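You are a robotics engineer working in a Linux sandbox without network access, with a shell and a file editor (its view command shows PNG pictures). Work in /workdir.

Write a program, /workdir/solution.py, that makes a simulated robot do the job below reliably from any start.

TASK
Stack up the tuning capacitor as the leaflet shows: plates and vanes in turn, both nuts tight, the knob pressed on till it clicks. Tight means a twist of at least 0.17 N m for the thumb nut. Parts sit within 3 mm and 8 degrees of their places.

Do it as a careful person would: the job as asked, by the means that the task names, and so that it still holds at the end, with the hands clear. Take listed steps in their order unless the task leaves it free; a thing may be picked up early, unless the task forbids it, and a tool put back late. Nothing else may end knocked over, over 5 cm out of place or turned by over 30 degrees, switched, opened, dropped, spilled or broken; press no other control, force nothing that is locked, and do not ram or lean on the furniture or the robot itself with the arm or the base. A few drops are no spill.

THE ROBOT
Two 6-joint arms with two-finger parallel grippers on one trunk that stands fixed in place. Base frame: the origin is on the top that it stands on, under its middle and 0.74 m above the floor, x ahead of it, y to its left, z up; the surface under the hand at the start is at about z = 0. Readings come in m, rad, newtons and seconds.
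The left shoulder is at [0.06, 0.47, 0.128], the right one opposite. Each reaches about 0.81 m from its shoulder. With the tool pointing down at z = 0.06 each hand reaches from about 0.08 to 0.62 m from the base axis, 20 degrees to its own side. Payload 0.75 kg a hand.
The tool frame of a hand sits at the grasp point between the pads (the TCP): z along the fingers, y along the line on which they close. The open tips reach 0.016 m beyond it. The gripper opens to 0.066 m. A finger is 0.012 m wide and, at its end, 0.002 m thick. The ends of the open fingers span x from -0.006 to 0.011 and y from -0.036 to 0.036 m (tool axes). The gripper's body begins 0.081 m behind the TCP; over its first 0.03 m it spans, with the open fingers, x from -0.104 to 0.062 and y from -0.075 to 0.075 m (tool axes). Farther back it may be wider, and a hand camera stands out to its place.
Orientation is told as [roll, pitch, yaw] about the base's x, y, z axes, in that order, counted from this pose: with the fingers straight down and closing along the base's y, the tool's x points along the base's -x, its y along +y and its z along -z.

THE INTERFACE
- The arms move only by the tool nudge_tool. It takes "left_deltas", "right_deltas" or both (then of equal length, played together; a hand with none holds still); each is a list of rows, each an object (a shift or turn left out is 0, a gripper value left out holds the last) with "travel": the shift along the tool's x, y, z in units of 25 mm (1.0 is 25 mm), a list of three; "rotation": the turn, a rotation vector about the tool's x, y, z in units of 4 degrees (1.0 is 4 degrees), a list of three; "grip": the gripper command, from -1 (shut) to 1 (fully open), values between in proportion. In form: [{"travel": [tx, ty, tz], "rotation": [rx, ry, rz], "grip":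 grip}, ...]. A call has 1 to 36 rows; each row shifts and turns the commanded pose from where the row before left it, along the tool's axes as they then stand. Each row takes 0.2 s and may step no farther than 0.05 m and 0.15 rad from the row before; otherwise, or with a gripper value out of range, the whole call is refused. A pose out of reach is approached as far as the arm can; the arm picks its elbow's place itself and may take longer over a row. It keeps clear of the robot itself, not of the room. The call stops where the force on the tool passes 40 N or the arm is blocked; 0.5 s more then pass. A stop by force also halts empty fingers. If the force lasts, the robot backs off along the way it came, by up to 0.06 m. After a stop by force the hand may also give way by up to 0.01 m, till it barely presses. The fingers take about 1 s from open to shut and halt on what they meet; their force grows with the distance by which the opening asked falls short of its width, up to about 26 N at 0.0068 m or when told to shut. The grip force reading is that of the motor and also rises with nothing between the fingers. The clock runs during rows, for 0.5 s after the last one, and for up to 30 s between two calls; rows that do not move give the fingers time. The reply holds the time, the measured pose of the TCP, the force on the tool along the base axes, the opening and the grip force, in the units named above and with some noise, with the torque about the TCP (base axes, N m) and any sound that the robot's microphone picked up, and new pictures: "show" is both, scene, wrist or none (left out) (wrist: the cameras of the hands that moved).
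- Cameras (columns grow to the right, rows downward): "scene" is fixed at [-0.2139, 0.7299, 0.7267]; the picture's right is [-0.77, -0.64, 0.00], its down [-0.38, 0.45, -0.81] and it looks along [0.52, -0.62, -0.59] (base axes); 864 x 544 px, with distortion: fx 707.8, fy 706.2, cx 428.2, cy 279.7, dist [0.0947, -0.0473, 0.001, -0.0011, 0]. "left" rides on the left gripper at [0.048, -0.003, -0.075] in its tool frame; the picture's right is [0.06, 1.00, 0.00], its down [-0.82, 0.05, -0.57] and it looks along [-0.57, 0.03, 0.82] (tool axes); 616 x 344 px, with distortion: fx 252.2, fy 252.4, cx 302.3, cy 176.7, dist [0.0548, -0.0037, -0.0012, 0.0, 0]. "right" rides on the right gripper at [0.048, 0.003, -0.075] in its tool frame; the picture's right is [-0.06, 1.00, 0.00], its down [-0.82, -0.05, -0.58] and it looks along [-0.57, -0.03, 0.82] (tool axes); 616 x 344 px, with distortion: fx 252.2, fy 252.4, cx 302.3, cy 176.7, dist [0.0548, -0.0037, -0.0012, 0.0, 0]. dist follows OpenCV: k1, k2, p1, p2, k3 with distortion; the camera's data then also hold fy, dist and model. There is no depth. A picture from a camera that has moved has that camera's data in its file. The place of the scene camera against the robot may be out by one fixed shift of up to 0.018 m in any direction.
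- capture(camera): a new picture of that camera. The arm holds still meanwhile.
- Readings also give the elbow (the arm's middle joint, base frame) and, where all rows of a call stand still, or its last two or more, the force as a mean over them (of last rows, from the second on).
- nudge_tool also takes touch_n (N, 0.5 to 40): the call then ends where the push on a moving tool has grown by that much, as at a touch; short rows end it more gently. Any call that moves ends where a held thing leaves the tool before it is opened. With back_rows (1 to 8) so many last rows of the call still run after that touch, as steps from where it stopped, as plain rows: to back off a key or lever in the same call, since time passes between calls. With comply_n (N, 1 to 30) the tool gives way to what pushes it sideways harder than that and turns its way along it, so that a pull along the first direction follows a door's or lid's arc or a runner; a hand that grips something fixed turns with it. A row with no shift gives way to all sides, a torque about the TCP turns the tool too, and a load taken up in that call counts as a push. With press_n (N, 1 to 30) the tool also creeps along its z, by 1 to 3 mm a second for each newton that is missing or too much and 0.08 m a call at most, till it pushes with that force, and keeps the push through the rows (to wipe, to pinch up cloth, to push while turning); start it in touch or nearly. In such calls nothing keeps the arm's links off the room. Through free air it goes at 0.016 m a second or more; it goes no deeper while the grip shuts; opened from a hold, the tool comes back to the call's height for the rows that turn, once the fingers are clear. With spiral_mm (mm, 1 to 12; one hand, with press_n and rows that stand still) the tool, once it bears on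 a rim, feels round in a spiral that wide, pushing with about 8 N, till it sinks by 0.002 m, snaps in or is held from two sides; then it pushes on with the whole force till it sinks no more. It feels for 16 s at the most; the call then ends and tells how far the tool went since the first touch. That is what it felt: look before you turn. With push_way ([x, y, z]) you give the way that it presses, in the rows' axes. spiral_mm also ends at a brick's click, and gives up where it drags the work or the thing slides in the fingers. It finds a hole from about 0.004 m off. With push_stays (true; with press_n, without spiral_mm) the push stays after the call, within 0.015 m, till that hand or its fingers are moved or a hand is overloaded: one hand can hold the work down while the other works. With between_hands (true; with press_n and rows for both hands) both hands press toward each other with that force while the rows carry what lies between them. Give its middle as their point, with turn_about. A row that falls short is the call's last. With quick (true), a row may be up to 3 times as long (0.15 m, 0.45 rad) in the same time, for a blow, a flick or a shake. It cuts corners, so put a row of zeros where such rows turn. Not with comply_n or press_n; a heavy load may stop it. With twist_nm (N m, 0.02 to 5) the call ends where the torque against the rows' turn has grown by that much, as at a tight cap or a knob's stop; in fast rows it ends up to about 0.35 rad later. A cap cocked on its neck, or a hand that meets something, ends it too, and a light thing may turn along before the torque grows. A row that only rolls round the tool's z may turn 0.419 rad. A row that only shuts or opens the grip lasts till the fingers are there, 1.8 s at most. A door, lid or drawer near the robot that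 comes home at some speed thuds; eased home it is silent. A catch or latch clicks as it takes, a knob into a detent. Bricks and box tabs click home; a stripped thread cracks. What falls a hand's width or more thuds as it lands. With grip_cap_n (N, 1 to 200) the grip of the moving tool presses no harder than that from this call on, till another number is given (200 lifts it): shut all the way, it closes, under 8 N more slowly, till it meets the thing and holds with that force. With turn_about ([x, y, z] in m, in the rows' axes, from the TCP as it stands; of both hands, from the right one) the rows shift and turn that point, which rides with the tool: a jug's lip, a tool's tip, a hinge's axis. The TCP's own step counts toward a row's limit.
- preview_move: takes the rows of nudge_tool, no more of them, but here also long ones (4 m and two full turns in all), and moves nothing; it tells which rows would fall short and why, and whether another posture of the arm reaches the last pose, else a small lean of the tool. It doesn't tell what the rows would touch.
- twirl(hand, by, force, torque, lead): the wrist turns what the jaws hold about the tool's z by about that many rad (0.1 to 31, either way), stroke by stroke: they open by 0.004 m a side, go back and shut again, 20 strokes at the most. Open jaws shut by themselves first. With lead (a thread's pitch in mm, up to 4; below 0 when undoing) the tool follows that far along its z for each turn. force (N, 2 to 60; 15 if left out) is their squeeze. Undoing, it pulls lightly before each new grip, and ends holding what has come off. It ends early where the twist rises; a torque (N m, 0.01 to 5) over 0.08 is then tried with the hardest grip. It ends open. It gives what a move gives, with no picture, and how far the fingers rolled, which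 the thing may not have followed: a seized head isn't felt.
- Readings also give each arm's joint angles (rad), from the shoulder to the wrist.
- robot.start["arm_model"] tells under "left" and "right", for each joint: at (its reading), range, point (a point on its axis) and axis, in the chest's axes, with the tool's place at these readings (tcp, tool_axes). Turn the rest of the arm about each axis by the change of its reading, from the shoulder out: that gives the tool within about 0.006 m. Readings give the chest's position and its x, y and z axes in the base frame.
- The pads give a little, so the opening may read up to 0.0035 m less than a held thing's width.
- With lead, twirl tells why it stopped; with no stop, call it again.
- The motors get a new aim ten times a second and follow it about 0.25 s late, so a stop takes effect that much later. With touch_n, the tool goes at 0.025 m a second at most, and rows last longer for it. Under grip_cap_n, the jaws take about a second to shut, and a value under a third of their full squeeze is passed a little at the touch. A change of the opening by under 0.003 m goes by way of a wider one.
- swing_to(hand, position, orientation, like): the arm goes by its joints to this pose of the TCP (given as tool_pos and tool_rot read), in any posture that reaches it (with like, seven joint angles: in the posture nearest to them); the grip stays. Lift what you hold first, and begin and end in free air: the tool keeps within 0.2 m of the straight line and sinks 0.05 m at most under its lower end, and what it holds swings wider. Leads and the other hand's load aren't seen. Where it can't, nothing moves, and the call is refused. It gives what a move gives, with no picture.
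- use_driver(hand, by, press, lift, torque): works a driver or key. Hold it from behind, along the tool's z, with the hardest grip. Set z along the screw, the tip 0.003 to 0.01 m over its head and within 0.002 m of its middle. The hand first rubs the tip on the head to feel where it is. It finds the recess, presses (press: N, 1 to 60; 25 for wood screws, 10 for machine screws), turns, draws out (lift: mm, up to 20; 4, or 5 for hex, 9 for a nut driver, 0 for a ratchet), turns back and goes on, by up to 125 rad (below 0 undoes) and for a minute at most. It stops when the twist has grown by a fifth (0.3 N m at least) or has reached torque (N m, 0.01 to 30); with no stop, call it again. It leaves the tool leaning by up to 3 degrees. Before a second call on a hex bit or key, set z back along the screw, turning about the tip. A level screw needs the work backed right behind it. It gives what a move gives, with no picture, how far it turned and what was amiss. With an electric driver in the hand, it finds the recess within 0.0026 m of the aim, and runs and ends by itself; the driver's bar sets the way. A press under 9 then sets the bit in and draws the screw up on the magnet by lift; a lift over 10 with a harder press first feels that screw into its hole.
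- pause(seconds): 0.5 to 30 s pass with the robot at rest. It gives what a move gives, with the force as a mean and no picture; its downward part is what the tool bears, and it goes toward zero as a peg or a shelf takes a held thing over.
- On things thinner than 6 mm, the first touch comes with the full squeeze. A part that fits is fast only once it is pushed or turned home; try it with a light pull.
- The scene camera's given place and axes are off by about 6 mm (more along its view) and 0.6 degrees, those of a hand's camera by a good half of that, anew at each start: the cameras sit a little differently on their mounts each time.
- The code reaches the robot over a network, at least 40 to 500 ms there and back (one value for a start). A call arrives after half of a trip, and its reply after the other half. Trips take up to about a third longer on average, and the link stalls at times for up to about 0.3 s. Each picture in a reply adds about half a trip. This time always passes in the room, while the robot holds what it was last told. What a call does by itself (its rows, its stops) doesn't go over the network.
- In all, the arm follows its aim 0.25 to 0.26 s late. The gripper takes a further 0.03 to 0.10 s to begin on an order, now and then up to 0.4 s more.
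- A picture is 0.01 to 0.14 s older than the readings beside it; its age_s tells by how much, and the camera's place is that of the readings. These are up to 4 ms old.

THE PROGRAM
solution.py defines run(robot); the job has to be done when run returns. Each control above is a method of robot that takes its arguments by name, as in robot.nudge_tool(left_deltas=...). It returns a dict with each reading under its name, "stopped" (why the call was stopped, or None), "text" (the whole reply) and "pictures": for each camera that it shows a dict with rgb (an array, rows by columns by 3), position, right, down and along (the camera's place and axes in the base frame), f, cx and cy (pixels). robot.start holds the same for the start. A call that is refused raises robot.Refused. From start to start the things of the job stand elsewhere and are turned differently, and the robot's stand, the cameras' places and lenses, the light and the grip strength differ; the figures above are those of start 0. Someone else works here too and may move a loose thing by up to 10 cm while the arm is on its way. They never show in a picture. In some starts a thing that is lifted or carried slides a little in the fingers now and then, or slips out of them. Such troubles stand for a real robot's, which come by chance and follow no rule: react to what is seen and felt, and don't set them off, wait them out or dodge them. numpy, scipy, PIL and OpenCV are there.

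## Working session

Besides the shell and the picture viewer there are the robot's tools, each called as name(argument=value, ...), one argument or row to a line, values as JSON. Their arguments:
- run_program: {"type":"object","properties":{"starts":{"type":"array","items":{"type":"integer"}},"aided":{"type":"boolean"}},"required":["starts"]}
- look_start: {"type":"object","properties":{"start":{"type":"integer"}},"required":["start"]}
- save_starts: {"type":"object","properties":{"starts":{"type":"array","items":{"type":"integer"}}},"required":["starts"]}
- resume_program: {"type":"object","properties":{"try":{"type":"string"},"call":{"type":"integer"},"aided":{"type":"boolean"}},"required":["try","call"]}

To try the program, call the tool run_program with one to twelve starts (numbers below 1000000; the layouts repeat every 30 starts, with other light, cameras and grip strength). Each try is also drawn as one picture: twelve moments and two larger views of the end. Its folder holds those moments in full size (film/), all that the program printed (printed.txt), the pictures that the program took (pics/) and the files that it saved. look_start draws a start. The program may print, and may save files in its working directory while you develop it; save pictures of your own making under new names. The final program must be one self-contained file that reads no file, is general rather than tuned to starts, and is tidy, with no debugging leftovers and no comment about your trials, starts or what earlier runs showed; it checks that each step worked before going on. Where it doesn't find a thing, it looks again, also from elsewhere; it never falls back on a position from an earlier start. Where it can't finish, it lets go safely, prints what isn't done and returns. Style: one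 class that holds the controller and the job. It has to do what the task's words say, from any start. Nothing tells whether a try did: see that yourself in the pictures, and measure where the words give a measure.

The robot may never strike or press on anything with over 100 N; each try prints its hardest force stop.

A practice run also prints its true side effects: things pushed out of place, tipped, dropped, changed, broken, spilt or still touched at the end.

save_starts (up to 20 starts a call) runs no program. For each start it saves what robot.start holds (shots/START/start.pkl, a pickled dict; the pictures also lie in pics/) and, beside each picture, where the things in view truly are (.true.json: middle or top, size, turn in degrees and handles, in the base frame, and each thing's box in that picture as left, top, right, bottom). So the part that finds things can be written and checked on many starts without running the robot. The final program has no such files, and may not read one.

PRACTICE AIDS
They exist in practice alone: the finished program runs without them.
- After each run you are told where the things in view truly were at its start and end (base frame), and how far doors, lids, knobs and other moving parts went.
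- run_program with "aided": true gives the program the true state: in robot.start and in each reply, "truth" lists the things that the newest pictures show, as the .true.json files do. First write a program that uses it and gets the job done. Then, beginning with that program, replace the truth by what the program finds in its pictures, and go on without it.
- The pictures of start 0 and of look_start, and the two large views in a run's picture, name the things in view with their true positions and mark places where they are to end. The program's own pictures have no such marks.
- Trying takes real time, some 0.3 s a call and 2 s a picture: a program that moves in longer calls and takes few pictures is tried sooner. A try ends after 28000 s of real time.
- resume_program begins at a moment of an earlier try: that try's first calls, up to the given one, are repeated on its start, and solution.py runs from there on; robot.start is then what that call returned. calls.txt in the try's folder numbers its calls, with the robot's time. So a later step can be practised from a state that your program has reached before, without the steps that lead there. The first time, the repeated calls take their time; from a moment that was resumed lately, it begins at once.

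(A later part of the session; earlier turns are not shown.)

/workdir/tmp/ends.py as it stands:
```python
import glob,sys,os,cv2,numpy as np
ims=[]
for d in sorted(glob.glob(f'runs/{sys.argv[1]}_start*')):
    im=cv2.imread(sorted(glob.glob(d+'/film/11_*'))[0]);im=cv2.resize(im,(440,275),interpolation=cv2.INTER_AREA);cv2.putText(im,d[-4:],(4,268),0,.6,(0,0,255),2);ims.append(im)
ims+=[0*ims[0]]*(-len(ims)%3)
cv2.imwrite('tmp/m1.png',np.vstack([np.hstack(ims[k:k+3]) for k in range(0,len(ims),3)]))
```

run_program(
  starts=[3013,4049,4021,4041,4027,4044,4048,4037],
)

```text
start 3013: the program ran to its end; ended at 1084 s after 439 calls; force stops 0; side effects: none; picture: runs/040_start3013/film.png
truly, at the start (base frame, m): capacitor base middle [0.35, 0.005, 0.051], turned -90.0 degrees; notched plate middle [0.412, 0.436, 0.008], turned -21.0 degrees; notched plate middle [0.182, 0.064, 0.006], turned -175.0 degrees; notched plate middle [0.201, 0.149, 0.01], turned -24.0 degrees; notched plate middle [0.277, 0.356, 0.019], turned 5.0 degrees; ceramic end plate middle [0.385, 0.167, 0.02], turned 123.0 degrees; brass vane middle [0.471, -0.12, 0.007], turned -133.0 degrees; brass vane middle [0.219, -0.207, 0.01], turned 87.0 degrees; brass vane middle [0.318, -0.301, 0.015], turned -86.0 degrees; brass vane middle [0.048, -0.29, 0.006], turned -135.0 degrees; red collar middle [0.377, -0.123, 0.005], turned 41.0 degrees; thumb nut middle [0.168, -0.042, 0.007], turned -137.0 degrees; thumb nut middle [0.2, -0.133, 0.007], turned 78.0 degrees; fluted black knob middle [0.272, -0.127, 0.015], turned -15.0 degrees; vane board middle [0.37, -0.26, 0.005], turned -90.0 degrees; plate board middle [0.37, 0.27, 0.008], turned -90.0 degrees
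truly, at the end (base frame, m): capacitor base middle [0.35, -0.001, 0.051], turned -89.0 degrees; notched plate middle [0.364, -0.001, 0.041], turned -89.0 degrees; notched plate middle [0.364, -0.001, 0.029], turned -89.0 degrees; notched plate middle [0.363, -0.001, 0.065], turned -89.0 degrees; notched plate middle [0.364, -0.001, 0.053], turned -89.0 degrees; ceramic end plate middle [0.352, -0.001, 0.074], turned -89.0 degrees; brass vane middle [0.339, -0.015, 0.029], turned -88.0 degrees; brass vane middle [0.338, -0.015, 0.065], turned -89.0 degrees; brass vane middle [0.338, -0.015, 0.041], turned -89.0 degrees; brass vane middle [0.338, -0.015, 0.053], turned -89.0 degrees; red collar middle [0.339, -0.001, 0.083], turned 34.0 degrees; thumb nut middle [0.363, 0.047, 0.085], turned 87.0 degrees; thumb nut middle [0.365, -0.049, 0.085], turned 60.0 degrees; fluted black knob middle [0.338, -0.001, 0.1], turned -74.0 degrees; blue plug middle [0.246, -0.432, 0.007], turned -90.0 degrees; yellow plug middle [0.246, 0.443, 0.007], turned -90.0 degrees
Done: stacked, both nuts tight, the knob clicked on.

start 4049: the program ran to its end; ended at 1158 s after 447 calls; force stops 0; side effects: none; picture: runs/040_start4049/film.png
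truly, at the start (base frame, m): capacitor base middle [0.149, 0.034, 0.051], turned 73.0 degrees; notched plate middle [0.283, 0.427, 0.019], turned -31.0 degrees; notched plate middle [0.306, -0.006, 0.006], turned -143.0 degrees; notched plate middle [0.177, 0.228, 0.016], turned 14.0 degrees; notched plate middle [0.458, 0.448, 0.012], turned 130.0 degrees; ceramic end plate middle [0.355, 0.261, 0.019], turned -95.0 degrees; brass vane middle [0.399, 0.124, 0.006], turned 114.0 degrees; brass vane middle [0.502, -0.237, 0.006], turned -101.0 degrees; brass vane middle [0.284, -0.169, 0.015], turned 152.0 degrees; brass vane middle [0.249, -0.311, 0.015], turned -15.0 degrees; red collar middle [0.36, -0.007, 0.005], turned -40.0 degrees; thumb nut middle [0.394, -0.338, 0.011], turned -172.0 degrees; thumb nut middle [0.146, -0.226, 0.007], turned -42.0 degrees; fluted black knob middle [0.113, -0.121, 0.01], turned 126.0 degrees; vane board middle [0.32, -0.21, 0.005], turned -90.0 degrees; leaflet middle [0.58, 0.055, 0.133], turned -90.0 degrees
truly, at the end (base frame, m): capacitor base middle [0.182, 0.005, 0.051], turned 59.0 degrees; notched plate middle [0.17, 0.012, 0.041], turned 59.0 degrees; notched plate middle [0.17, 0.012, 0.053], turned 59.0 degrees; notched plate middle [0.17, 0.011, 0.029], turned 59.0 degrees; notched plate middle [0.17, 0.011, 0.064], turned 59.0 degrees; ceramic end plate middle [0.181, 0.005, 0.074], turned 59.0 degrees; brass vane middle [0.199, 0.011, 0.064], turned 60.0 degrees; red collar middle [0.192, -0.002, 0.083], turned 3.0 degrees; thumb nut middle [0.194, 0.053, 0.085], turned 69.0 degrees; thumb nut middle [0.145, -0.03, 0.085], turned -128.0 degrees; fluted black knob middle [0.192, -0.002, 0.1], turned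 126.0 degrees; blue test lead middle [0.319, -0.41, 0.003]; blue plug middle [0.196, -0.437, 0.007], turned -90.0 degrees; blue plug middle [0.196, -0.382, 0.007], turned -90.0 degrees; plate board middle [0.321, 0.318, 0.008], turned -90.0 degrees; yellow test lead middle [0.319, 0.52, 0.003]
Done: stacked, both nuts tight, the knob clicked on.

start 4021: the program ran to its end; ended at 1278 s after 492 calls; force stops 0; side effects: none; picture: runs/040_start4021/film.png
truly, at the start (base frame, m): capacitor base middle [0.311, 0.092, 0.051], turned 89.0 degrees; notched plate middle [0.126, 0.07, 0.006], turned 91.0 degrees; notched plate middle [0.202, 0.371, 0.02], turned 62.0 degrees; notched plate middle [0.148, -0.071, 0.006], turned -105.0 degrees; notched plate middle [0.32, 0.446, 0.019], turned 128.0 degrees; ceramic end plate middle [0.459, 0.475, 0.004], turned 168.0 degrees; brass vane middle [0.2, -0.259, 0.015], turned -100.0 degrees; brass vane middle [0.452, -0.323, 0.015], turned 159.0 degrees; brass vane middle [0.418, 0.021, 0.006], turned -179.0 degrees; brass vane middle [0.227, -0.041, 0.006], turned 1.0 degrees; red collar middle [0.415, -0.054, 0.005], turned 93.0 degrees; thumb nut middle [0.294, -0.031, 0.007], turned -57.0 degrees; thumb nut middle [0.115, -0.36, 0.007], turned 115.0 degrees; fluted black knob middle [0.325, -0.159, 0.019], turned -142.0 degrees; red test lead middle [0.319, 0.63, 0.003]; yellow test lead middle [0.32, 0.52, 0.003]
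truly, at the end (base frame, m): capacitor base middle [0.253, 0.006, 0.051], turned 69.0 degrees; notched plate middle [0.241, 0.01, 0.029], turned 69.0 degrees; notched plate middle [0.241, 0.011, 0.053], turned 69.0 degrees; notched plate middle [0.241, 0.01, 0.064], turned 69.0 degrees; notched plate middle [0.24, 0.011, 0.041], turned 69.0 degrees; ceramic end plate middle [0.252, 0.006, 0.074], turned 69.0 degrees; brass vane middle [0.269, 0.015, 0.041], turned 69.0 degrees; brass vane middle [0.269, 0.015, 0.029], turned 69.0 degrees; brass vane middle [0.27, 0.014, 0.053], turned 66.0 degrees; brass vane middle [0.269, 0.015, 0.064], turned 69.0 degrees; red collar middle [0.265, 0.001, 0.083], turned 106.0 degrees; thumb nut middle [0.223, -0.034, 0.085], turned 149.0 degrees; thumb nut middle [0.257, 0.056, 0.085], turned -122.0 degrees; fluted black knob middle [0.264, 0.001, 0.1], turned -103.0 degrees; blue test lead middle [0.319, -0.41, 0.003]; plate board middle [0.309, 0.333, 0.008], turned -93.0 degrees
Done: stacked, both nuts tight, the knob clicked on.

start 4041: the program ran to its end; ended at 1171 s after 427 calls; force stops 0; side effects: none; picture: runs/040_start4041/film.png
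truly, at the start (base frame, m): capacitor base middle [0.373, 0.009, 0.051], turned -117.0 degrees; notched plate middle [0.219, 0.326, 0.015], turned 25.0 degrees; notched plate middle [0.188, 0.101, 0.006], turned -60.0 degrees; notched plate middle [0.299, 0.197, 0.022], turned 0.0 degrees; notched plate middle [0.456, 0.341, 0.021], turned -138.0 degrees; ceramic end plate middle [0.305, 0.426, 0.013], turned 0.0 degrees; brass vane middle [0.418, -0.13, 0.01], turned 89.0 degrees; brass vane middle [0.565, -0.289, 0.006], turned 63.0 degrees; brass vane middle [0.164, -0.228, 0.006], turned -109.0 degrees; brass vane middle [0.344, -0.237, 0.015], turned 40.0 degrees; red collar middle [0.173, -0.079, 0.005], turned -89.0 degrees; thumb nut middle [0.325, -0.124, 0.007], turned 67.0 degrees; thumb nut middle [0.268, -0.379, 0.016], turned 129.0 degrees; fluted black knob middle [0.468, -0.386, 0.017], turned -83.0 degrees; leaflet middle [0.628, 0.025, 0.133], turned -90.0 degrees; plate board middle [0.37, 0.277, 0.008], turned -90.0 degrees
truly, at the end (base frame, m): capacitor base middle [0.29, 0.006, 0.051], turned -102.0 degrees; notched plate middle [0.303, 0.003, 0.064], turned -102.0 degrees; notched plate middle [0.303, 0.003, 0.029], turned -102.0 degrees; notched plate middle [0.303, 0.002, 0.041], turned -102.0 degrees; notched plate middle [0.303, 0.003, 0.053], turned -102.0 degrees; ceramic end plate middle [0.29, 0.006, 0.074], turned -101.0 degrees; brass vane middle [0.275, -0.006, 0.064], turned -101.0 degrees; brass vane middle [0.275, -0.005, 0.029], turned -101.0 degrees; brass vane middle [0.275, -0.006, 0.053], turned -102.0 degrees; brass vane middle [0.275, -0.006, 0.041], turned -101.0 degrees; red collar middle [0.277, 0.008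, 0.083], turned -68.0 degrees; thumb nut middle [0.294, -0.044, 0.085], turned -79.0 degrees; thumb nut middle [0.313, 0.05, 0.085], turned 51.0 degrees; fluted black knob middle [0.278, 0.008, 0.1], turned -4.0 degrees; blue plug middle [0.246, -0.432, 0.007], turned -90.0 degrees; yellow plug middle [0.246, 0.443, 0.007], turned -90.0 degrees
Done: stacked, both nuts tight, the knob clicked on.

start 4027: the program ran to its end; ended at 1271 s after 510 calls; force stops 0; side effects: none; picture: runs/040_start4027/film.png
truly, at the start (base frame, m): capacitor base middle [0.344, -0.108, 0.051], turned 3.0 degrees; notched plate middle [0.223, 0.314, 0.015], turned -50.0 degrees; notched plate middle [0.194, 0.191, 0.014], turned -180.0 degrees; notched plate middle [0.173, 0.005, 0.006], turned -56.0 degrees; notched plate middle [0.527, 0.235, 0.013], turned -111.0 degrees; ceramic end plate middle [0.364, 0.091, 0.02], turned -19.0 degrees; brass vane middle [0.156, -0.284, 0.006], turned 113.0 degrees; brass vane middle [0.471, -0.044, 0.006], turned 0.0 degrees; brass vane middle [0.574, -0.378, 0.006], turned -104.0 degrees; brass vane middle [0.346, -0.349, 0.015], turned -61.0 degrees; red collar middle [0.18, -0.101, 0.005], turned -14.0 degrees; thumb nut middle [0.371, -0.608, 0.007], turned 40.0 degrees; thumb nut middle [0.441, -0.23, 0.008], turned 129.0 degrees; fluted black knob middle [0.376, -0.233, 0.017], turned -9.0 degrees; red test lead middle [0.369, 0.48, 0.003]; vane board middle [0.37, -0.36, 0.005], turned -90.0 degrees
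truly, at the end (base frame, m): capacitor base middle [0.292, -0.038, 0.051], turned 11.0 degrees; notched plate middle [0.29, -0.024, 0.053], turned 11.0 degrees; notched plate middle [0.291, -0.024, 0.029], turned 11.0 degrees; notched plate middle [0.29, -0.024, 0.064], turned 11.0 degrees; notched plate middle [0.291, -0.024, 0.041], turned 11.0 degrees; ceramic end plate middle [0.292, -0.037, 0.074], turned 11.0 degrees; brass vane middle [0.309, -0.046, 0.029], turned 11.0 degrees; brass vane middle [0.308, -0.047, 0.041], turned 11.0 degrees; brass vane middle [0.309, -0.048, 0.053], turned 8.0 degrees; brass vane middle [0.309, -0.047, 0.064], turned 11.0 degrees; thumb nut middle [0.337, -0.015, 0.085], turned -122.0 degrees; thumb nut middle [0.243, -0.033, 0.085], turned -14.0 degrees; fluted black knob middle [0.295, -0.049, 0.1], turned 1.0 degrees; vane board middle [0.37, -0.36, 0.005], turned -90.0 degrees; yellow plug middle [0.246, 0.397, 0.007], turned -90.0 degrees; red plug middle [0.256, 0.453, 0.007], turned -90.0 degrees
Done: stacked, both nuts tight, the knob clicked on.

start 4044: the program ran to its end; ended at 1014 s after 429 calls; force stops 0; side effects: none; picture: runs/040_start4044/film.png
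truly, at the start (base frame, m): capacitor base middle [0.36, 0.082, 0.051], turned 38.0 degrees; notched plate middle [0.26, 0.415, 0.02], turned 11.0 degrees; notched plate middle [0.246, 0.265, 0.022], turned 27.0 degrees; notched plate middle [0.155, 0.139, 0.006], turned -81.0 degrees; notched plate middle [0.423, 0.427, 0.02], turned -5.0 degrees; ceramic end plate middle [0.391, 0.247, 0.02], turned 2.0 degrees; brass vane middle [0.109, -0.246, 0.006], turned -65.0 degrees; brass vane middle [0.45, -0.229, 0.015], turned -52.0 degrees; brass vane middle [0.281, -0.119, 0.015], turned -8.0 degrees; brass vane middle [0.31, -0.259, 0.015], turned -90.0 degrees; red collar middle [0.431, -0.336, 0.01], turned 3.0 degrees; thumb nut middle [0.326, -0.202, 0.016], turned -9.0 degrees; thumb nut middle [0.243, -0.35, 0.007], turned -57.0 degrees; fluted black knob middle [0.176, 0.014, 0.01], turned -57.0 degrees; blue test lead middle [0.319, -0.41, 0.003]; blue plug middle [0.196, -0.382, 0.007], turned -90.0 degrees
truly, at the end (base frame, m): capacitor base middle [0.309, 0.016, 0.051], turned 36.0 degrees; notched plate middle [0.301, 0.028, 0.053], turned 36.0 degrees; notched plate middle [0.301, 0.027, 0.065], turned 36.0 degrees; notched plate middle [0.301, 0.028, 0.041], turned 36.0 degrees; notched plate middle [0.301, 0.027, 0.029], turned 35.0 degrees; ceramic end plate middle [0.309, 0.017, 0.074], turned 36.0 degrees; brass vane middle [0.328, 0.015, 0.064], turned 36.0 degrees; brass vane middle [0.328, 0.015, 0.029], turned 36.0 degrees; brass vane middle [0.328, 0.015, 0.041], turned 36.0 degrees; thumb nut middle [0.34, 0.056, 0.085], turned -47.0 degrees; thumb nut middle [0.262, 0.0, 0.085], turned -156.0 degrees; fluted black knob middle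 [0.316, 0.007, 0.1], turned 10.0 degrees; blue test lead middle [0.319, -0.41, 0.003]; plate board middle [0.319, 0.318, 0.008], turned -88.0 degrees; yellow test lead middle [0.319, 0.52, 0.003]; blue plug middle [0.196, -0.437, 0.007], turned -90.0 degrees
Done: stacked, both nuts tight, the knob clicked on.

start 4048: the program ran to its end; ended at 1186 s after 490 calls; force stops 0; side effects: none; picture: runs/040_start4048/film.png
truly, at the start (base frame, m): capacitor base middle [0.335, -0.047, 0.051], turned -10.0 degrees; notched plate middle [0.242, 0.375, 0.016], turned 103.0 degrees; notched plate middle [0.226, 0.19, 0.018], turned -155.0 degrees; notched plate middle [0.121, 0.127, 0.006], turned -95.0 degrees; notched plate middle [0.467, 0.31, 0.01], turned 94.0 degrees; ceramic end plate middle [0.394, 0.144, 0.019], turned 115.0 degrees; brass vane middle [0.192, -0.105, 0.006], turned 171.0 degrees; brass vane middle [0.445, -0.433, 0.015], turned -75.0 degrees; brass vane middle [0.255, -0.351, 0.015], turned -136.0 degrees; brass vane middle [0.529, -0.337, 0.006], turned 56.0 degrees; red collar middle [0.366, -0.181, 0.009], turned 0.0 degrees; thumb nut middle [0.187, -0.181, 0.008], turned -144.0 degrees; thumb nut middle [0.332, -0.346, 0.016], turned -155.0 degrees; fluted black knob middle [0.126, -0.258, 0.01], turned -146.0 degrees; vane board middle [0.32, -0.31, 0.005], turned -90.0 degrees; yellow test lead middle [0.313, 0.432, 0.003]
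truly, at the end (base frame, m): capacitor base middle [0.319, -0.036, 0.051], turned -18.0 degrees; notched plate middle [0.324, -0.024, 0.053], turned -18.0 degrees; notched plate middle [0.324, -0.024, 0.041], turned -18.0 degrees; notched plate middle [0.324, -0.024, 0.029], turned -18.0 degrees; notched plate middle [0.323, -0.024, 0.064], turned -18.0 degrees; ceramic end plate middle [0.319, -0.035, 0.074], turned -18.0 degrees; brass vane middle [0.329, -0.053, 0.064], turned -18.0 degrees; brass vane middle [0.328, -0.053, 0.041], turned -18.0 degrees; brass vane middle [0.329, -0.053, 0.053], turned -18.0 degrees; brass vane middle [0.328, -0.053, 0.029], turned -18.0 degrees; thumb nut middle [0.369, -0.038, 0.085], turned 78.0 degrees; thumb nut middle [0.278, -0.008, 0.085], turned 115.0 degrees; fluted black knob middle [0.315, -0.048, 0.1], turned -169.0 degrees; yellow test lead middle [0.313, 0.432, 0.003]; blue test lead middle [0.319, -0.51, 0.003]; vane board middle [0.32, -0.312, 0.005], turned -90.0 degrees
Done: stacked, both nuts tight, the knob clicked on.

start 4037: the program ran to its end; ended at 973 s after 383 calls; force stops 0; side effects: none; picture: runs/040_start4037/film.png
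truly, at the start (base frame, m): capacitor base middle [0.297, -0.013, 0.051], turned 92.0 degrees; notched plate middle [0.193, 0.36, 0.018], turned -150.0 degrees; notched plate middle [0.336, 0.396, 0.008], turned -152.0 degrees; notched plate middle [0.253, 0.169, 0.015], turned 74.0 degrees; notched plate middle [0.404, 0.272, 0.021], turned 135.0 degrees; ceramic end plate middle [0.132, -0.095, 0.004], turned 130.0 degrees; brass vane middle [0.42, -0.156, 0.006], turned 19.0 degrees; brass vane middle [0.178, -0.29, 0.015], turned 28.0 degrees; brass vane middle [0.286, -0.269, 0.015], turned -90.0 degrees; brass vane middle [0.282, -0.363, 0.015], turned 57.0 degrees; red collar middle [0.258, -0.14, 0.005], turned -7.0 degrees; thumb nut middle [0.169, -0.004, 0.007], turned 104.0 degrees; thumb nut middle [0.406, -0.011, 0.007], turned -76.0 degrees; fluted black knob middle [0.305, -0.167, 0.01], turned 80.0 degrees; plate board middle [0.319, 0.229, 0.008], turned -89.0 degrees; vane board middle [0.296, -0.33, 0.005], turned -90.0 degrees
truly, at the end (base frame, m): capacitor base middle [0.296, -0.013, 0.051], turned 92.0 degrees; notched plate middle [0.283, -0.014, 0.064], turned 92.0 degrees; notched plate middle [0.283, -0.013, 0.029], turned 91.0 degrees; notched plate middle [0.283, -0.014, 0.053], turned 92.0 degrees; notched plate middle [0.283, -0.014, 0.041], turned 92.0 degrees; ceramic end plate middle [0.296, -0.014, 0.074], turned 92.0 degrees; brass vane middle [0.309, 0.001, 0.029], turned 89.0 degrees; brass vane middle [0.308, 0.002, 0.041], turned 92.0 degrees; brass vane middle [0.308, 0.002, 0.053], turned 92.0 degrees; brass vane middle [0.307, 0.001, 0.064], turned 94.0 degrees; red collar middle [0.309, -0.013, 0.083], turned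 26.0 degrees; thumb nut middle [0.284, -0.062, 0.085], turned 23.0 degrees; thumb nut middle [0.281, 0.034, 0.085], turned 160.0 degrees; fluted black knob middle [0.308, -0.013, 0.1], turned 112.0 degrees; yellow test lead middle [0.319, 0.42, 0.003]; vane board middle [0.296, -0.33, 0.005], turned -90.0 degrees
Done: stacked, both nuts tight, the knob clicked on.
```

```bash
cd /workdir && cmp solution.py tmp/final_v3.py && echo same && python tmp/ends.py 040 && ls -la tmp/m1.png
```

```text
same
-rw-r--r-- 1 agent agent 1350192 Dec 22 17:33 tmp/m1.png
```

View /workdir/tmp/m1.png

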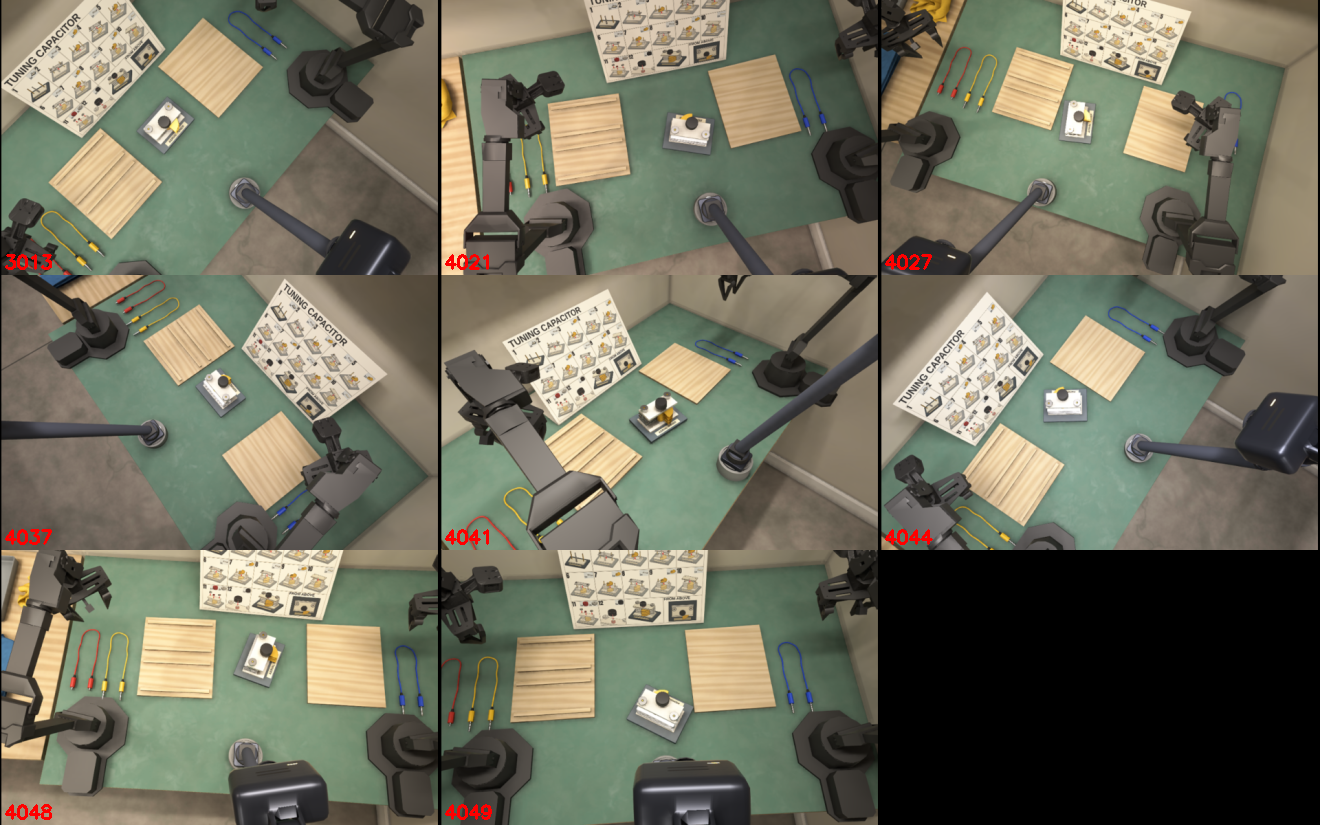

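run_program(
  starts=[4036,4020,4023,4025,4029,4032,4039,4046],
)

```text
start 4036: the program ran to its end; ended at 1138 s after 438 calls; force stops 0; side effects: none; picture: runs/041_start4036/film.png
truly, at the start (base frame, m): capacitor base middle [0.391, 0.051, 0.051], turned 83.0 degrees; notched plate middle [0.243, 0.141, 0.006], turned -162.0 degrees; notched plate middle [0.21, 0.491, 0.019], turned 93.0 degrees; notched plate middle [0.142, 0.282, 0.015], turned -8.0 degrees; notched plate middle [0.423, 0.431, 0.019], turned 80.0 degrees; ceramic end plate middle [0.374, 0.324, 0.02], turned 178.0 degrees; brass vane middle [0.531, -0.246, 0.006], turned -66.0 degrees; brass vane middle [0.193, 0.039, 0.006], turned 84.0 degrees; brass vane middle [0.308, -0.142, 0.015], turned -15.0 degrees; brass vane middle [0.101, -0.264, 0.006], turned -172.0 degrees; red collar middle [0.096, 0.112, 0.005], turned 68.0 degrees; thumb nut middle [0.269, 0.016, 0.007], turned -143.0 degrees; thumb nut middle [0.142, -0.122, 0.007], turned 25.0 degrees; fluted black knob middle [0.126, -0.345, 0.01], turned 85.0 degrees; vane board middle [0.32, -0.21, 0.005], turned -90.0 degrees; leaflet middle [0.588, 0.091, 0.133], turned -88.0 degrees
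truly, at the end (base frame, m): capacitor base middle [0.294, -0.003, 0.051], turned 83.0 degrees; notched plate middle [0.281, 0.0, 0.029], turned 83.0 degrees; notched plate middle [0.281, -0.001, 0.064], turned 83.0 degrees; notched plate middle [0.281, -0.001, 0.041], turned 83.0 degrees; notched plate middle [0.281, -0.001, 0.053], turned 83.0 degrees; ceramic end plate middle [0.293, -0.002, 0.074], turned 83.0 degrees; brass vane middle [0.308, 0.01, 0.064], turned 83.0 degrees; red collar middle [0.306, -0.004, 0.083], turned 84.0 degrees; thumb nut middle [0.286, 0.047, 0.085], turned 96.0 degrees; thumb nut middle [0.275, -0.049, 0.085], turned 176.0 degrees; fluted black knob middle [0.306, -0.004, 0.1], turned 80.0 degrees; blue test lead middle [0.319, -0.41, 0.003]; yellow test lead middle [0.322, 0.49, 0.003]; plate board middle [0.311, 0.332, 0.008], turned -94.0 degrees; blue plug middle [0.196, -0.437, 0.007], turned -90.0 degrees; blue plug middle [0.196, -0.383, 0.007], turned -90.0 degrees
Done: stacked, both nuts tight, the knob clicked on.

start 4020: the program ran to its end; ended at 1301 s after 513 calls; force stops 0; side effects: none; picture: runs/041_start4020/film.png
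truly, at the start (base frame, m): capacitor base middle [0.325, -0.012, 0.051], turned 169.0 degrees; notched plate middle [0.164, 0.331, 0.015], turned -177.0 degrees; notched plate middle [0.304, 0.381, 0.009], turned -151.0 degrees; notched plate middle [0.16, 0.121, 0.01], turned -74.0 degrees; notched plate middle [0.474, 0.326, 0.015], turned -173.0 degrees; ceramic end plate middle [0.232, 0.259, 0.02], turned 175.0 degrees; brass vane middle [0.421, -0.133, 0.006], turned -94.0 degrees; brass vane middle [0.575, -0.365, 0.006], turned 97.0 degrees; brass vane middle [0.288, -0.194, 0.015], turned 48.0 degrees; brass vane middle [0.322, -0.294, 0.015], turned -175.0 degrees; red collar middle [0.211, -0.395, 0.014], turned -127.0 degrees; thumb nut middle [0.122, -0.287, 0.007], turned -174.0 degrees; thumb nut middle [0.131, -0.352, 0.007], turned 58.0 degrees; fluted black knob middle [0.17, -0.074, 0.01], turned 18.0 degrees; blue test lead middle [0.319, -0.51, 0.003]; vane board middle [0.32, -0.31, 0.005], turned -90.0 degrees
truly, at the end (base frame, m): capacitor base middle [0.312, -0.006, 0.051], turned 170.0 degrees; notched plate middle [0.309, -0.019, 0.053], turned 170.0 degrees; notched plate middle [0.309, -0.019, 0.041], turned 169.0 degrees; notched plate middle [0.309, -0.019, 0.065], turned 170.0 degrees; notched plate middle [0.309, -0.019, 0.029], turned 169.0 degrees; ceramic end plate middle [0.311, -0.006, 0.074], turned 170.0 degrees; brass vane middle [0.3, 0.008, 0.053], turned 170.0 degrees; brass vane middle [0.3, 0.009, 0.065], turned 169.0 degrees; brass vane middle [0.3, 0.008, 0.029], turned 170.0 degrees; brass vane middle [0.3, 0.008, 0.041], turned 169.0 degrees; red collar middle [0.314, 0.006, 0.083], turned -144.0 degrees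; thumb nut middle [0.357, -0.028, 0.085], turned -26.0 degrees; thumb nut middle [0.262, -0.011, 0.085], turned 51.0 degrees; fluted black knob middle [0.314, 0.006, 0.1], turned 7.0 degrees; yellow test lead middle [0.32, 0.419, 0.003]; blue test lead middle [0.319, -0.51, 0.003]
Done: stacked, both nuts tight, the knob clicked on.

start 4023: the program ran to its end; ended at 1223 s after 488 calls; force stops 1, the hardest at 44 N; side effects: none; picture: runs/041_start4023/film.png
truly, at the start (base frame, m): capacitor base middle [0.288, 0.038, 0.051], turned -7.0 degrees; notched plate middle [0.181, 0.169, 0.009], turned -165.0 degrees; notched plate middle [0.137, 0.285, 0.006], turned 102.0 degrees; notched plate middle [0.388, 0.222, 0.021], turned -31.0 degrees; notched plate middle [0.459, 0.388, 0.017], turned -170.0 degrees; ceramic end plate middle [0.431, 0.007, 0.004], turned -86.0 degrees; brass vane middle [0.412, -0.149, 0.015], turned -90.0 degrees; brass vane middle [0.412, -0.293, 0.015], turned 93.0 degrees; brass vane middle [0.293, -0.094, 0.015], turned 87.0 degrees; brass vane middle [0.295, -0.305, 0.015], turned -30.0 degrees; red collar middle [0.147, 0.006, 0.005], turned 27.0 degrees; thumb nut middle [0.201, -0.338, 0.011], turned 53.0 degrees; thumb nut middle [0.114, -0.15, 0.007], turned 16.0 degrees; fluted black knob middle [0.232, -0.192, 0.019], turned 84.0 degrees; vane board middle [0.32, -0.21, 0.005], turned -90.0 degrees; blue test lead middle [0.319, -0.41, 0.003]
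truly, at the end (base frame, m): capacitor base middle [0.239, 0.01, 0.051], turned -5.0 degrees; notched plate middle [0.24, 0.023, 0.041], turned -5.0 degrees; notched plate middle [0.24, 0.023, 0.053], turned -5.0 degrees; notched plate middle [0.24, 0.023, 0.064], turned -5.0 degrees; notched plate middle [0.24, 0.023, 0.029], turned -5.0 degrees; ceramic end plate middle [0.239, 0.01, 0.074], turned -5.0 degrees; brass vane middle [0.253, -0.003, 0.041], turned -5.0 degrees; brass vane middle [0.253, -0.004, 0.064], turned -5.0 degrees; brass vane middle [0.253, -0.004, 0.053], turned -5.0 degrees; brass vane middle [0.253, -0.003, 0.029], turned -5.0 degrees; red collar middle [0.238, -0.003, 0.083], turned -35.0 degrees; thumb nut middle [0.288, 0.02, 0.085], turned -50.0 degrees; thumb nut middle [0.193, 0.028, 0.085], turned -104.0 degrees; fluted black knob middle [0.238, -0.002, 0.1], turned 80.0 degrees; blue test lead middle [0.319, -0.41, 0.003]; blue plug middle [0.196, -0.437, 0.007], turned -90.0 degrees
The plate slipped out of the left hand.
The vane slipped out of the right hand.
Done: stacked, both nuts tight, the knob clicked on.

start 4025: the program ran to its end; ended at 1066 s after 422 calls; force stops 0; side effects: none; picture: runs/041_start4025/film.png
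truly, at the start (base frame, m): capacitor base middle [0.367, 0.095, 0.051], turned -93.0 degrees; notched plate middle [0.189, 0.373, 0.02], turned 65.0 degrees; notched plate middle [0.149, -0.021, 0.006], turned -130.0 degrees; notched plate middle [0.164, 0.13, 0.006], turned -110.0 degrees; notched plate middle [0.442, 0.375, 0.016], turned 44.0 degrees; ceramic end plate middle [0.367, 0.267, 0.02], turned -1.0 degrees; brass vane middle [0.52, -0.252, 0.006], turned 1.0 degrees; brass vane middle [0.412, -0.311, 0.015], turned 151.0 degrees; brass vane middle [0.117, -0.241, 0.006], turned -53.0 degrees; brass vane middle [0.404, -0.064, 0.006], turned 157.0 degrees; red collar middle [0.381, -0.229, 0.014], turned -166.0 degrees; thumb nut middle [0.254, 0.102, 0.007], turned 146.0 degrees; thumb nut middle [0.13, -0.167, 0.007], turned 179.0 degrees; fluted black knob middle [0.244, -0.037, 0.01], turned -84.0 degrees; vane board middle [0.32, -0.21, 0.005], turned -90.0 degrees; leaflet middle [0.581, 0.066, 0.133], turned -91.0 degrees
truly, at the end (base frame, m): capacitor base middle [0.333, -0.002, 0.051], turned -92.0 degrees; notched plate middle [0.347, -0.002, 0.065], turned -92.0 degrees; ceramic end plate middle [0.335, -0.002, 0.074], turned -92.0 degrees; brass vane middle [0.321, -0.016, 0.041], turned -92.0 degrees; brass vane middle [0.321, -0.015, 0.029], turned -91.0 degrees; brass vane middle [0.321, -0.016, 0.053], turned -92.0 degrees; brass vane middle [0.321, -0.016, 0.064], turned -91.0 degrees; thumb nut middle [0.349, 0.046, 0.085], turned 111.0 degrees; thumb nut middle [0.346, -0.05, 0.085], turned 92.0 degrees; fluted black knob middle [0.321, -0.001, 0.1], turned 39.0 degrees; blue test lead middle [0.319, -0.41, 0.003];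 plate board middle [0.297, 0.343, 0.008], turned -91.0 degrees; blue plug middle [0.196, -0.437, 0.007], turned -90.0 degrees; yellow test lead middle [0.32, 0.52, 0.003]; blue plug middle [0.196, -0.383, 0.007], turned -90.0 degrees; yellow plug middle [0.196, 0.493, 0.007], turned -90.0 degrees
Done: stacked, both nuts tight, the knob clicked on.

start 4029: the program ran to its end; ended at 1072 s after 416 calls; force stops 0; side effects: none; picture: runs/041_start4029/film.png
truly, at the start (base frame, m): capacitor base middle [0.182, -0.044, 0.051], turned 89.0 degrees; notched plate middle [0.299, 0.349, 0.022], turned 0.0 degrees; notched plate middle [0.376, 0.448, 0.011], turned 80.0 degrees; notched plate middle [0.45, 0.225, 0.021], turned 133.0 degrees; notched plate middle [0.193, 0.33, 0.006], turned -94.0 degrees; ceramic end plate middle [0.181, 0.198, 0.004], turned -92.0 degrees; brass vane middle [0.267, -0.281, 0.015], turned -119.0 degrees; brass vane middle [0.471, -0.337, 0.015], turned 22.0 degrees; brass vane middle [0.468, -0.082, 0.006], turned -77.0 degrees; brass vane middle [0.363, -0.284, 0.015], turned 179.0 degrees; red collar middle [0.36, 0.003, 0.005], turned 37.0 degrees; thumb nut middle [0.448, 0.071, 0.007], turned 86.0 degrees; thumb nut middle [0.173, -0.394, 0.007], turned -157.0 degrees; fluted black knob middle [0.37, -0.389, 0.019], turned -162.0 degrees; red test lead middle [0.369, 0.58, 0.003]; yellow test lead middle [0.37, 0.47, 0.003]
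truly, at the end (base frame, m): capacitor base middle [0.182, -0.044, 0.051], turned 89.0 degrees; notched plate middle [0.168, -0.044, 0.029], turned 89.0 degrees; notched plate middle [0.168, -0.044, 0.053], turned 89.0 degrees; notched plate middle [0.168, -0.044, 0.065], turned 89.0 degrees; notched plate middle [0.168, -0.044, 0.041], turned 89.0 degrees; ceramic end plate middle [0.18, -0.043, 0.074], turned 89.0 degrees; brass vane middle [0.194, -0.03, 0.064], turned 89.0 degrees; red collar middle [0.194, -0.044, 0.083], turned 35.0 degrees; thumb nut middle [0.167, -0.092, 0.085], turned -19.0 degrees; thumb nut middle [0.169, 0.004, 0.085], turned 97.0 degrees; fluted black knob middle [0.194, -0.044, 0.1], turned -104.0 degrees; blue plug middle [0.246, -0.433, 0.007], turned -90.0 degrees; blue test lead middle [0.369, -0.46, 0.003]; yellow plug middle [0.246, 0.443, 0.007], turned -90.0 degrees; blue plug middle [0.246, -0.487, 0.007], turned -90.0 degrees; yellow test lead middle [0.37, 0.47, 0.003]
The plate slipped out of the left hand.
Done: stacked, both nuts tight, the knob clicked on.

start 4032: the program ran to its end; ended at 1108 s after 414 calls; force stops 0; side effects: none; picture: runs/041_start4032/film.png
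truly, at the start (base frame, m): capacitor base middle [0.298, 0.062, 0.051], turned -91.0 degrees; notched plate middle [0.284, 0.432, 0.017], turned -46.0 degrees; notched plate middle [0.243, 0.307, 0.022], turned 169.0 degrees; notched plate middle [0.205, 0.182, 0.012], turned -2.0 degrees; notched plate middle [0.436, 0.371, 0.021], turned -92.0 degrees; ceramic end plate middle [0.378, 0.226, 0.02], turned -4.0 degrees; brass vane middle [0.426, 0.081, 0.006], turned -169.0 degrees; brass vane middle [0.416, -0.143, 0.015], turned 98.0 degrees; brass vane middle [0.124, 0.085, 0.006], turned 160.0 degrees; brass vane middle [0.318, -0.176, 0.015], turned 91.0 degrees; red collar middle [0.508, -0.283, 0.005], turned -8.0 degrees; thumb nut middle [0.089, -0.144, 0.007], turned 152.0 degrees; thumb nut middle [0.137, -0.279, 0.007], turned -32.0 degrees; fluted black knob middle [0.152, -0.045, 0.01], turned 172.0 degrees; vane board middle [0.32, -0.21, 0.005], turned -90.0 degrees; plate board middle [0.312, 0.306, 0.008], turned -94.0 degrees
truly, at the end (base frame, m): capacitor base middle [0.244, 0.003, 0.051], turned -86.0 degrees; notched plate middle [0.258, 0.003, 0.053], turned -86.0 degrees; notched plate middle [0.258, 0.003, 0.041], turned -86.0 degrees; notched plate middle [0.258, 0.004, 0.064], turned -86.0 degrees; notched plate middle [0.258, 0.004, 0.029], turned -86.0 degrees; ceramic end plate middle [0.245, 0.003, 0.074], turned -86.0 degrees; brass vane middle [0.233, -0.012, 0.064], turned -86.0 degrees; brass vane middle [0.233, -0.013, 0.053], turned -86.0 degrees; brass vane middle [0.233, -0.012, 0.041], turned -86.0 degrees; brass vane middle [0.234, -0.013, 0.029], turned -86.0 degrees; thumb nut middle [0.254, 0.052, 0.085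], turned 8.0 degrees; thumb nut middle [0.262, -0.044, 0.085], turned -122.0 degrees; fluted black knob middle [0.232, 0.002, 0.1], turned -94.0 degrees; blue test lead middle [0.319, -0.41, 0.003]; yellow test lead middle [0.319, 0.52, 0.003]; plate board middle [0.312, 0.306, 0.008], turned -94.0 degrees
Done: stacked, both nuts tight, the knob clicked on.

start 4039: the program ran to its end; ended at 2946 s after 851 calls; force stops 1, the hardest at 43 N; side effects: tc nut on the floor; picture: runs/041_start4039/film.png
truly, at the start (base frame, m): capacitor base middle [0.305, -0.047, 0.051], turned -92.0 degrees; notched plate middle [0.214, 0.388, 0.018], turned 83.0 degrees; notched plate middle [0.141, 0.054, 0.006], turned -103.0 degrees; notched plate middle [0.378, 0.11, 0.013], turned -89.0 degrees; notched plate middle [0.322, 0.395, 0.008], turned 34.0 degrees; ceramic end plate middle [0.464, 0.286, 0.016], turned -137.0 degrees; brass vane middle [0.112, -0.198, 0.006], turned 158.0 degrees; brass vane middle [0.362, -0.393, 0.015], turned 19.0 degrees; brass vane middle [0.261, -0.242, 0.015], turned 10.0 degrees; brass vane middle [0.234, -0.412, 0.015], turned -170.0 degrees; red collar middle [0.336, -0.16, 0.005], turned -37.0 degrees; thumb nut middle [0.442, 0.011, 0.007], turned -70.0 degrees; thumb nut middle [0.123, -0.088, 0.007], turned -177.0 degrees; fluted black knob middle [0.618, -0.325, 0.01], turned 50.0 degrees; yellow test lead middle [0.319, 0.42, 0.003]; red test lead middle [0.319, 0.53, 0.003]
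truly, at the end (base frame, m): capacitor base middle [0.298, -0.039, 0.051], turned -98.0 degrees; notched plate middle [0.311, -0.041, 0.065], turned -98.0 degrees; notched plate middle [0.311, -0.042, 0.041], turned -98.0 degrees; ceramic end plate middle [0.299, -0.04, 0.075], turned -98.0 degrees; brass vane middle [0.283, -0.052, 0.053], turned -98.0 degrees; brass vane middle [0.284, -0.052, 0.041], turned -98.0 degrees; brass vane middle [0.283, -0.051, 0.029], turned -98.0 degrees; brass vane middle [0.283, -0.052, 0.065], turned -98.0 degrees; red collar middle [0.286, -0.037, 0.084], turned -14.0 degrees; thumb nut middle [0.318, 0.006, 0.085], turned 105.0 degrees; thumb nut middle [-0.337, 0.048, -0.727], turned -3.0 degrees; fluted black knob middle [0.618, -0.325, 0.01], turned 50.0 degrees; yellow test lead middle [0.32, 0.419, 0.003]; blue test lead middle [0.32, -0.51, 0.003]; vane board middle [0.32, -0.31, 0.005], turned -90.0 degrees; blue plug middle [0.196, -0.482, 0.007], turned -90.0 degrees
Not done: the thumb nut could not be put on; still to go on: thumb nut, knob

start 4046: the program ran to its end; ended at 1114 s after 440 calls; force stops 0; side effects: none; picture: runs/041_start4046/film.png
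truly, at the start (base frame, m): capacitor base middle [0.141, -0.083, 0.051], turned 86.0 degrees; notched plate middle [0.411, 0.182, 0.017], turned -7.0 degrees; notched plate middle [0.339, 0.299, 0.012], turned 76.0 degrees; notched plate middle [0.184, 0.095, 0.021], turned 156.0 degrees; notched plate middle [0.227, 0.335, 0.011], turned -150.0 degrees; ceramic end plate middle [0.341, 0.095, 0.02], turned 0.0 degrees; brass vane middle [0.376, -0.303, 0.015], turned 104.0 degrees; brass vane middle [0.428, -0.393, 0.008], turned -4.0 degrees; brass vane middle [0.054, -0.286, 0.006], turned -175.0 degrees; brass vane middle [0.246, -0.403, 0.015], turned -9.0 degrees; red collar middle [0.494, -0.494, 0.005], turned 100.0 degrees; thumb nut middle [0.372, -0.181, 0.007], turned -112.0 degrees; thumb nut middle [0.203, -0.207, 0.007], turned -49.0 degrees; fluted black knob middle [0.265, -0.274, 0.019], turned 150.0 degrees; vane board middle [0.27, -0.36, 0.005], turned -90.0 degrees; red test lead middle [0.269, 0.48, 0.003]
truly, at the end (base frame, m): capacitor base middle [0.172, -0.085, 0.051], turned 87.0 degrees; notched plate middle [0.159, -0.084, 0.064], turned 87.0 degrees; notched plate middle [0.159, -0.084, 0.041], turned 87.0 degrees; notched plate middle [0.159, -0.084, 0.029], turned 87.0 degrees; notched plate middle [0.159, -0.084, 0.053], turned 87.0 degrees; ceramic end plate middle [0.172, -0.086, 0.074], turned 87.0 degrees; brass vane middle [0.185, -0.072, 0.053], turned 87.0 degrees; brass vane middle [0.185, -0.072, 0.064], turned 87.0 degrees; thumb nut middle [0.161, -0.036, 0.085], turned 152.0 degrees; thumb nut middle [0.155, -0.132, 0.085], turned 170.0 degrees; fluted black knob middle [0.184, -0.086, 0.1], turned -178.0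 degrees; vane board middle [0.27, -0.36, 0.005], turned -90.0 degrees; yellow test lead middle [0.27, 0.37, 0.003]; red test lead middle [0.269, 0.48, 0.003]; blue test lead middle [0.27, -0.56, 0.003]; yellow plug middle [0.146, 0.398, 0.007], turned -90.0 degrees
Done: stacked, both nuts tight, the knob clicked on.
```

```bash
cd /workdir && ls runs/041_start4039 | head; cat runs/041_start4039/printed.txt; wc -l runs/041_start4039/calls.txt; ls runs/041_start4039/pics | wc -l; sed -n 1,5p runs/041_start4039/calls.txt | cut -c1-300
```

```text
calls.txt
film
film.png
pics
printed.txt
solution.py
Not done: the thumb nut could not be put on; still to go on: thumb nut, knob
851 runs/041_start4039/calls.txt
930
1 1.2 s nudge_tool
2 2.6 s nudge_tool
3 3.6 s swing_to
4 4.6 s nudge_tool
5 5.4 s swing_to
```

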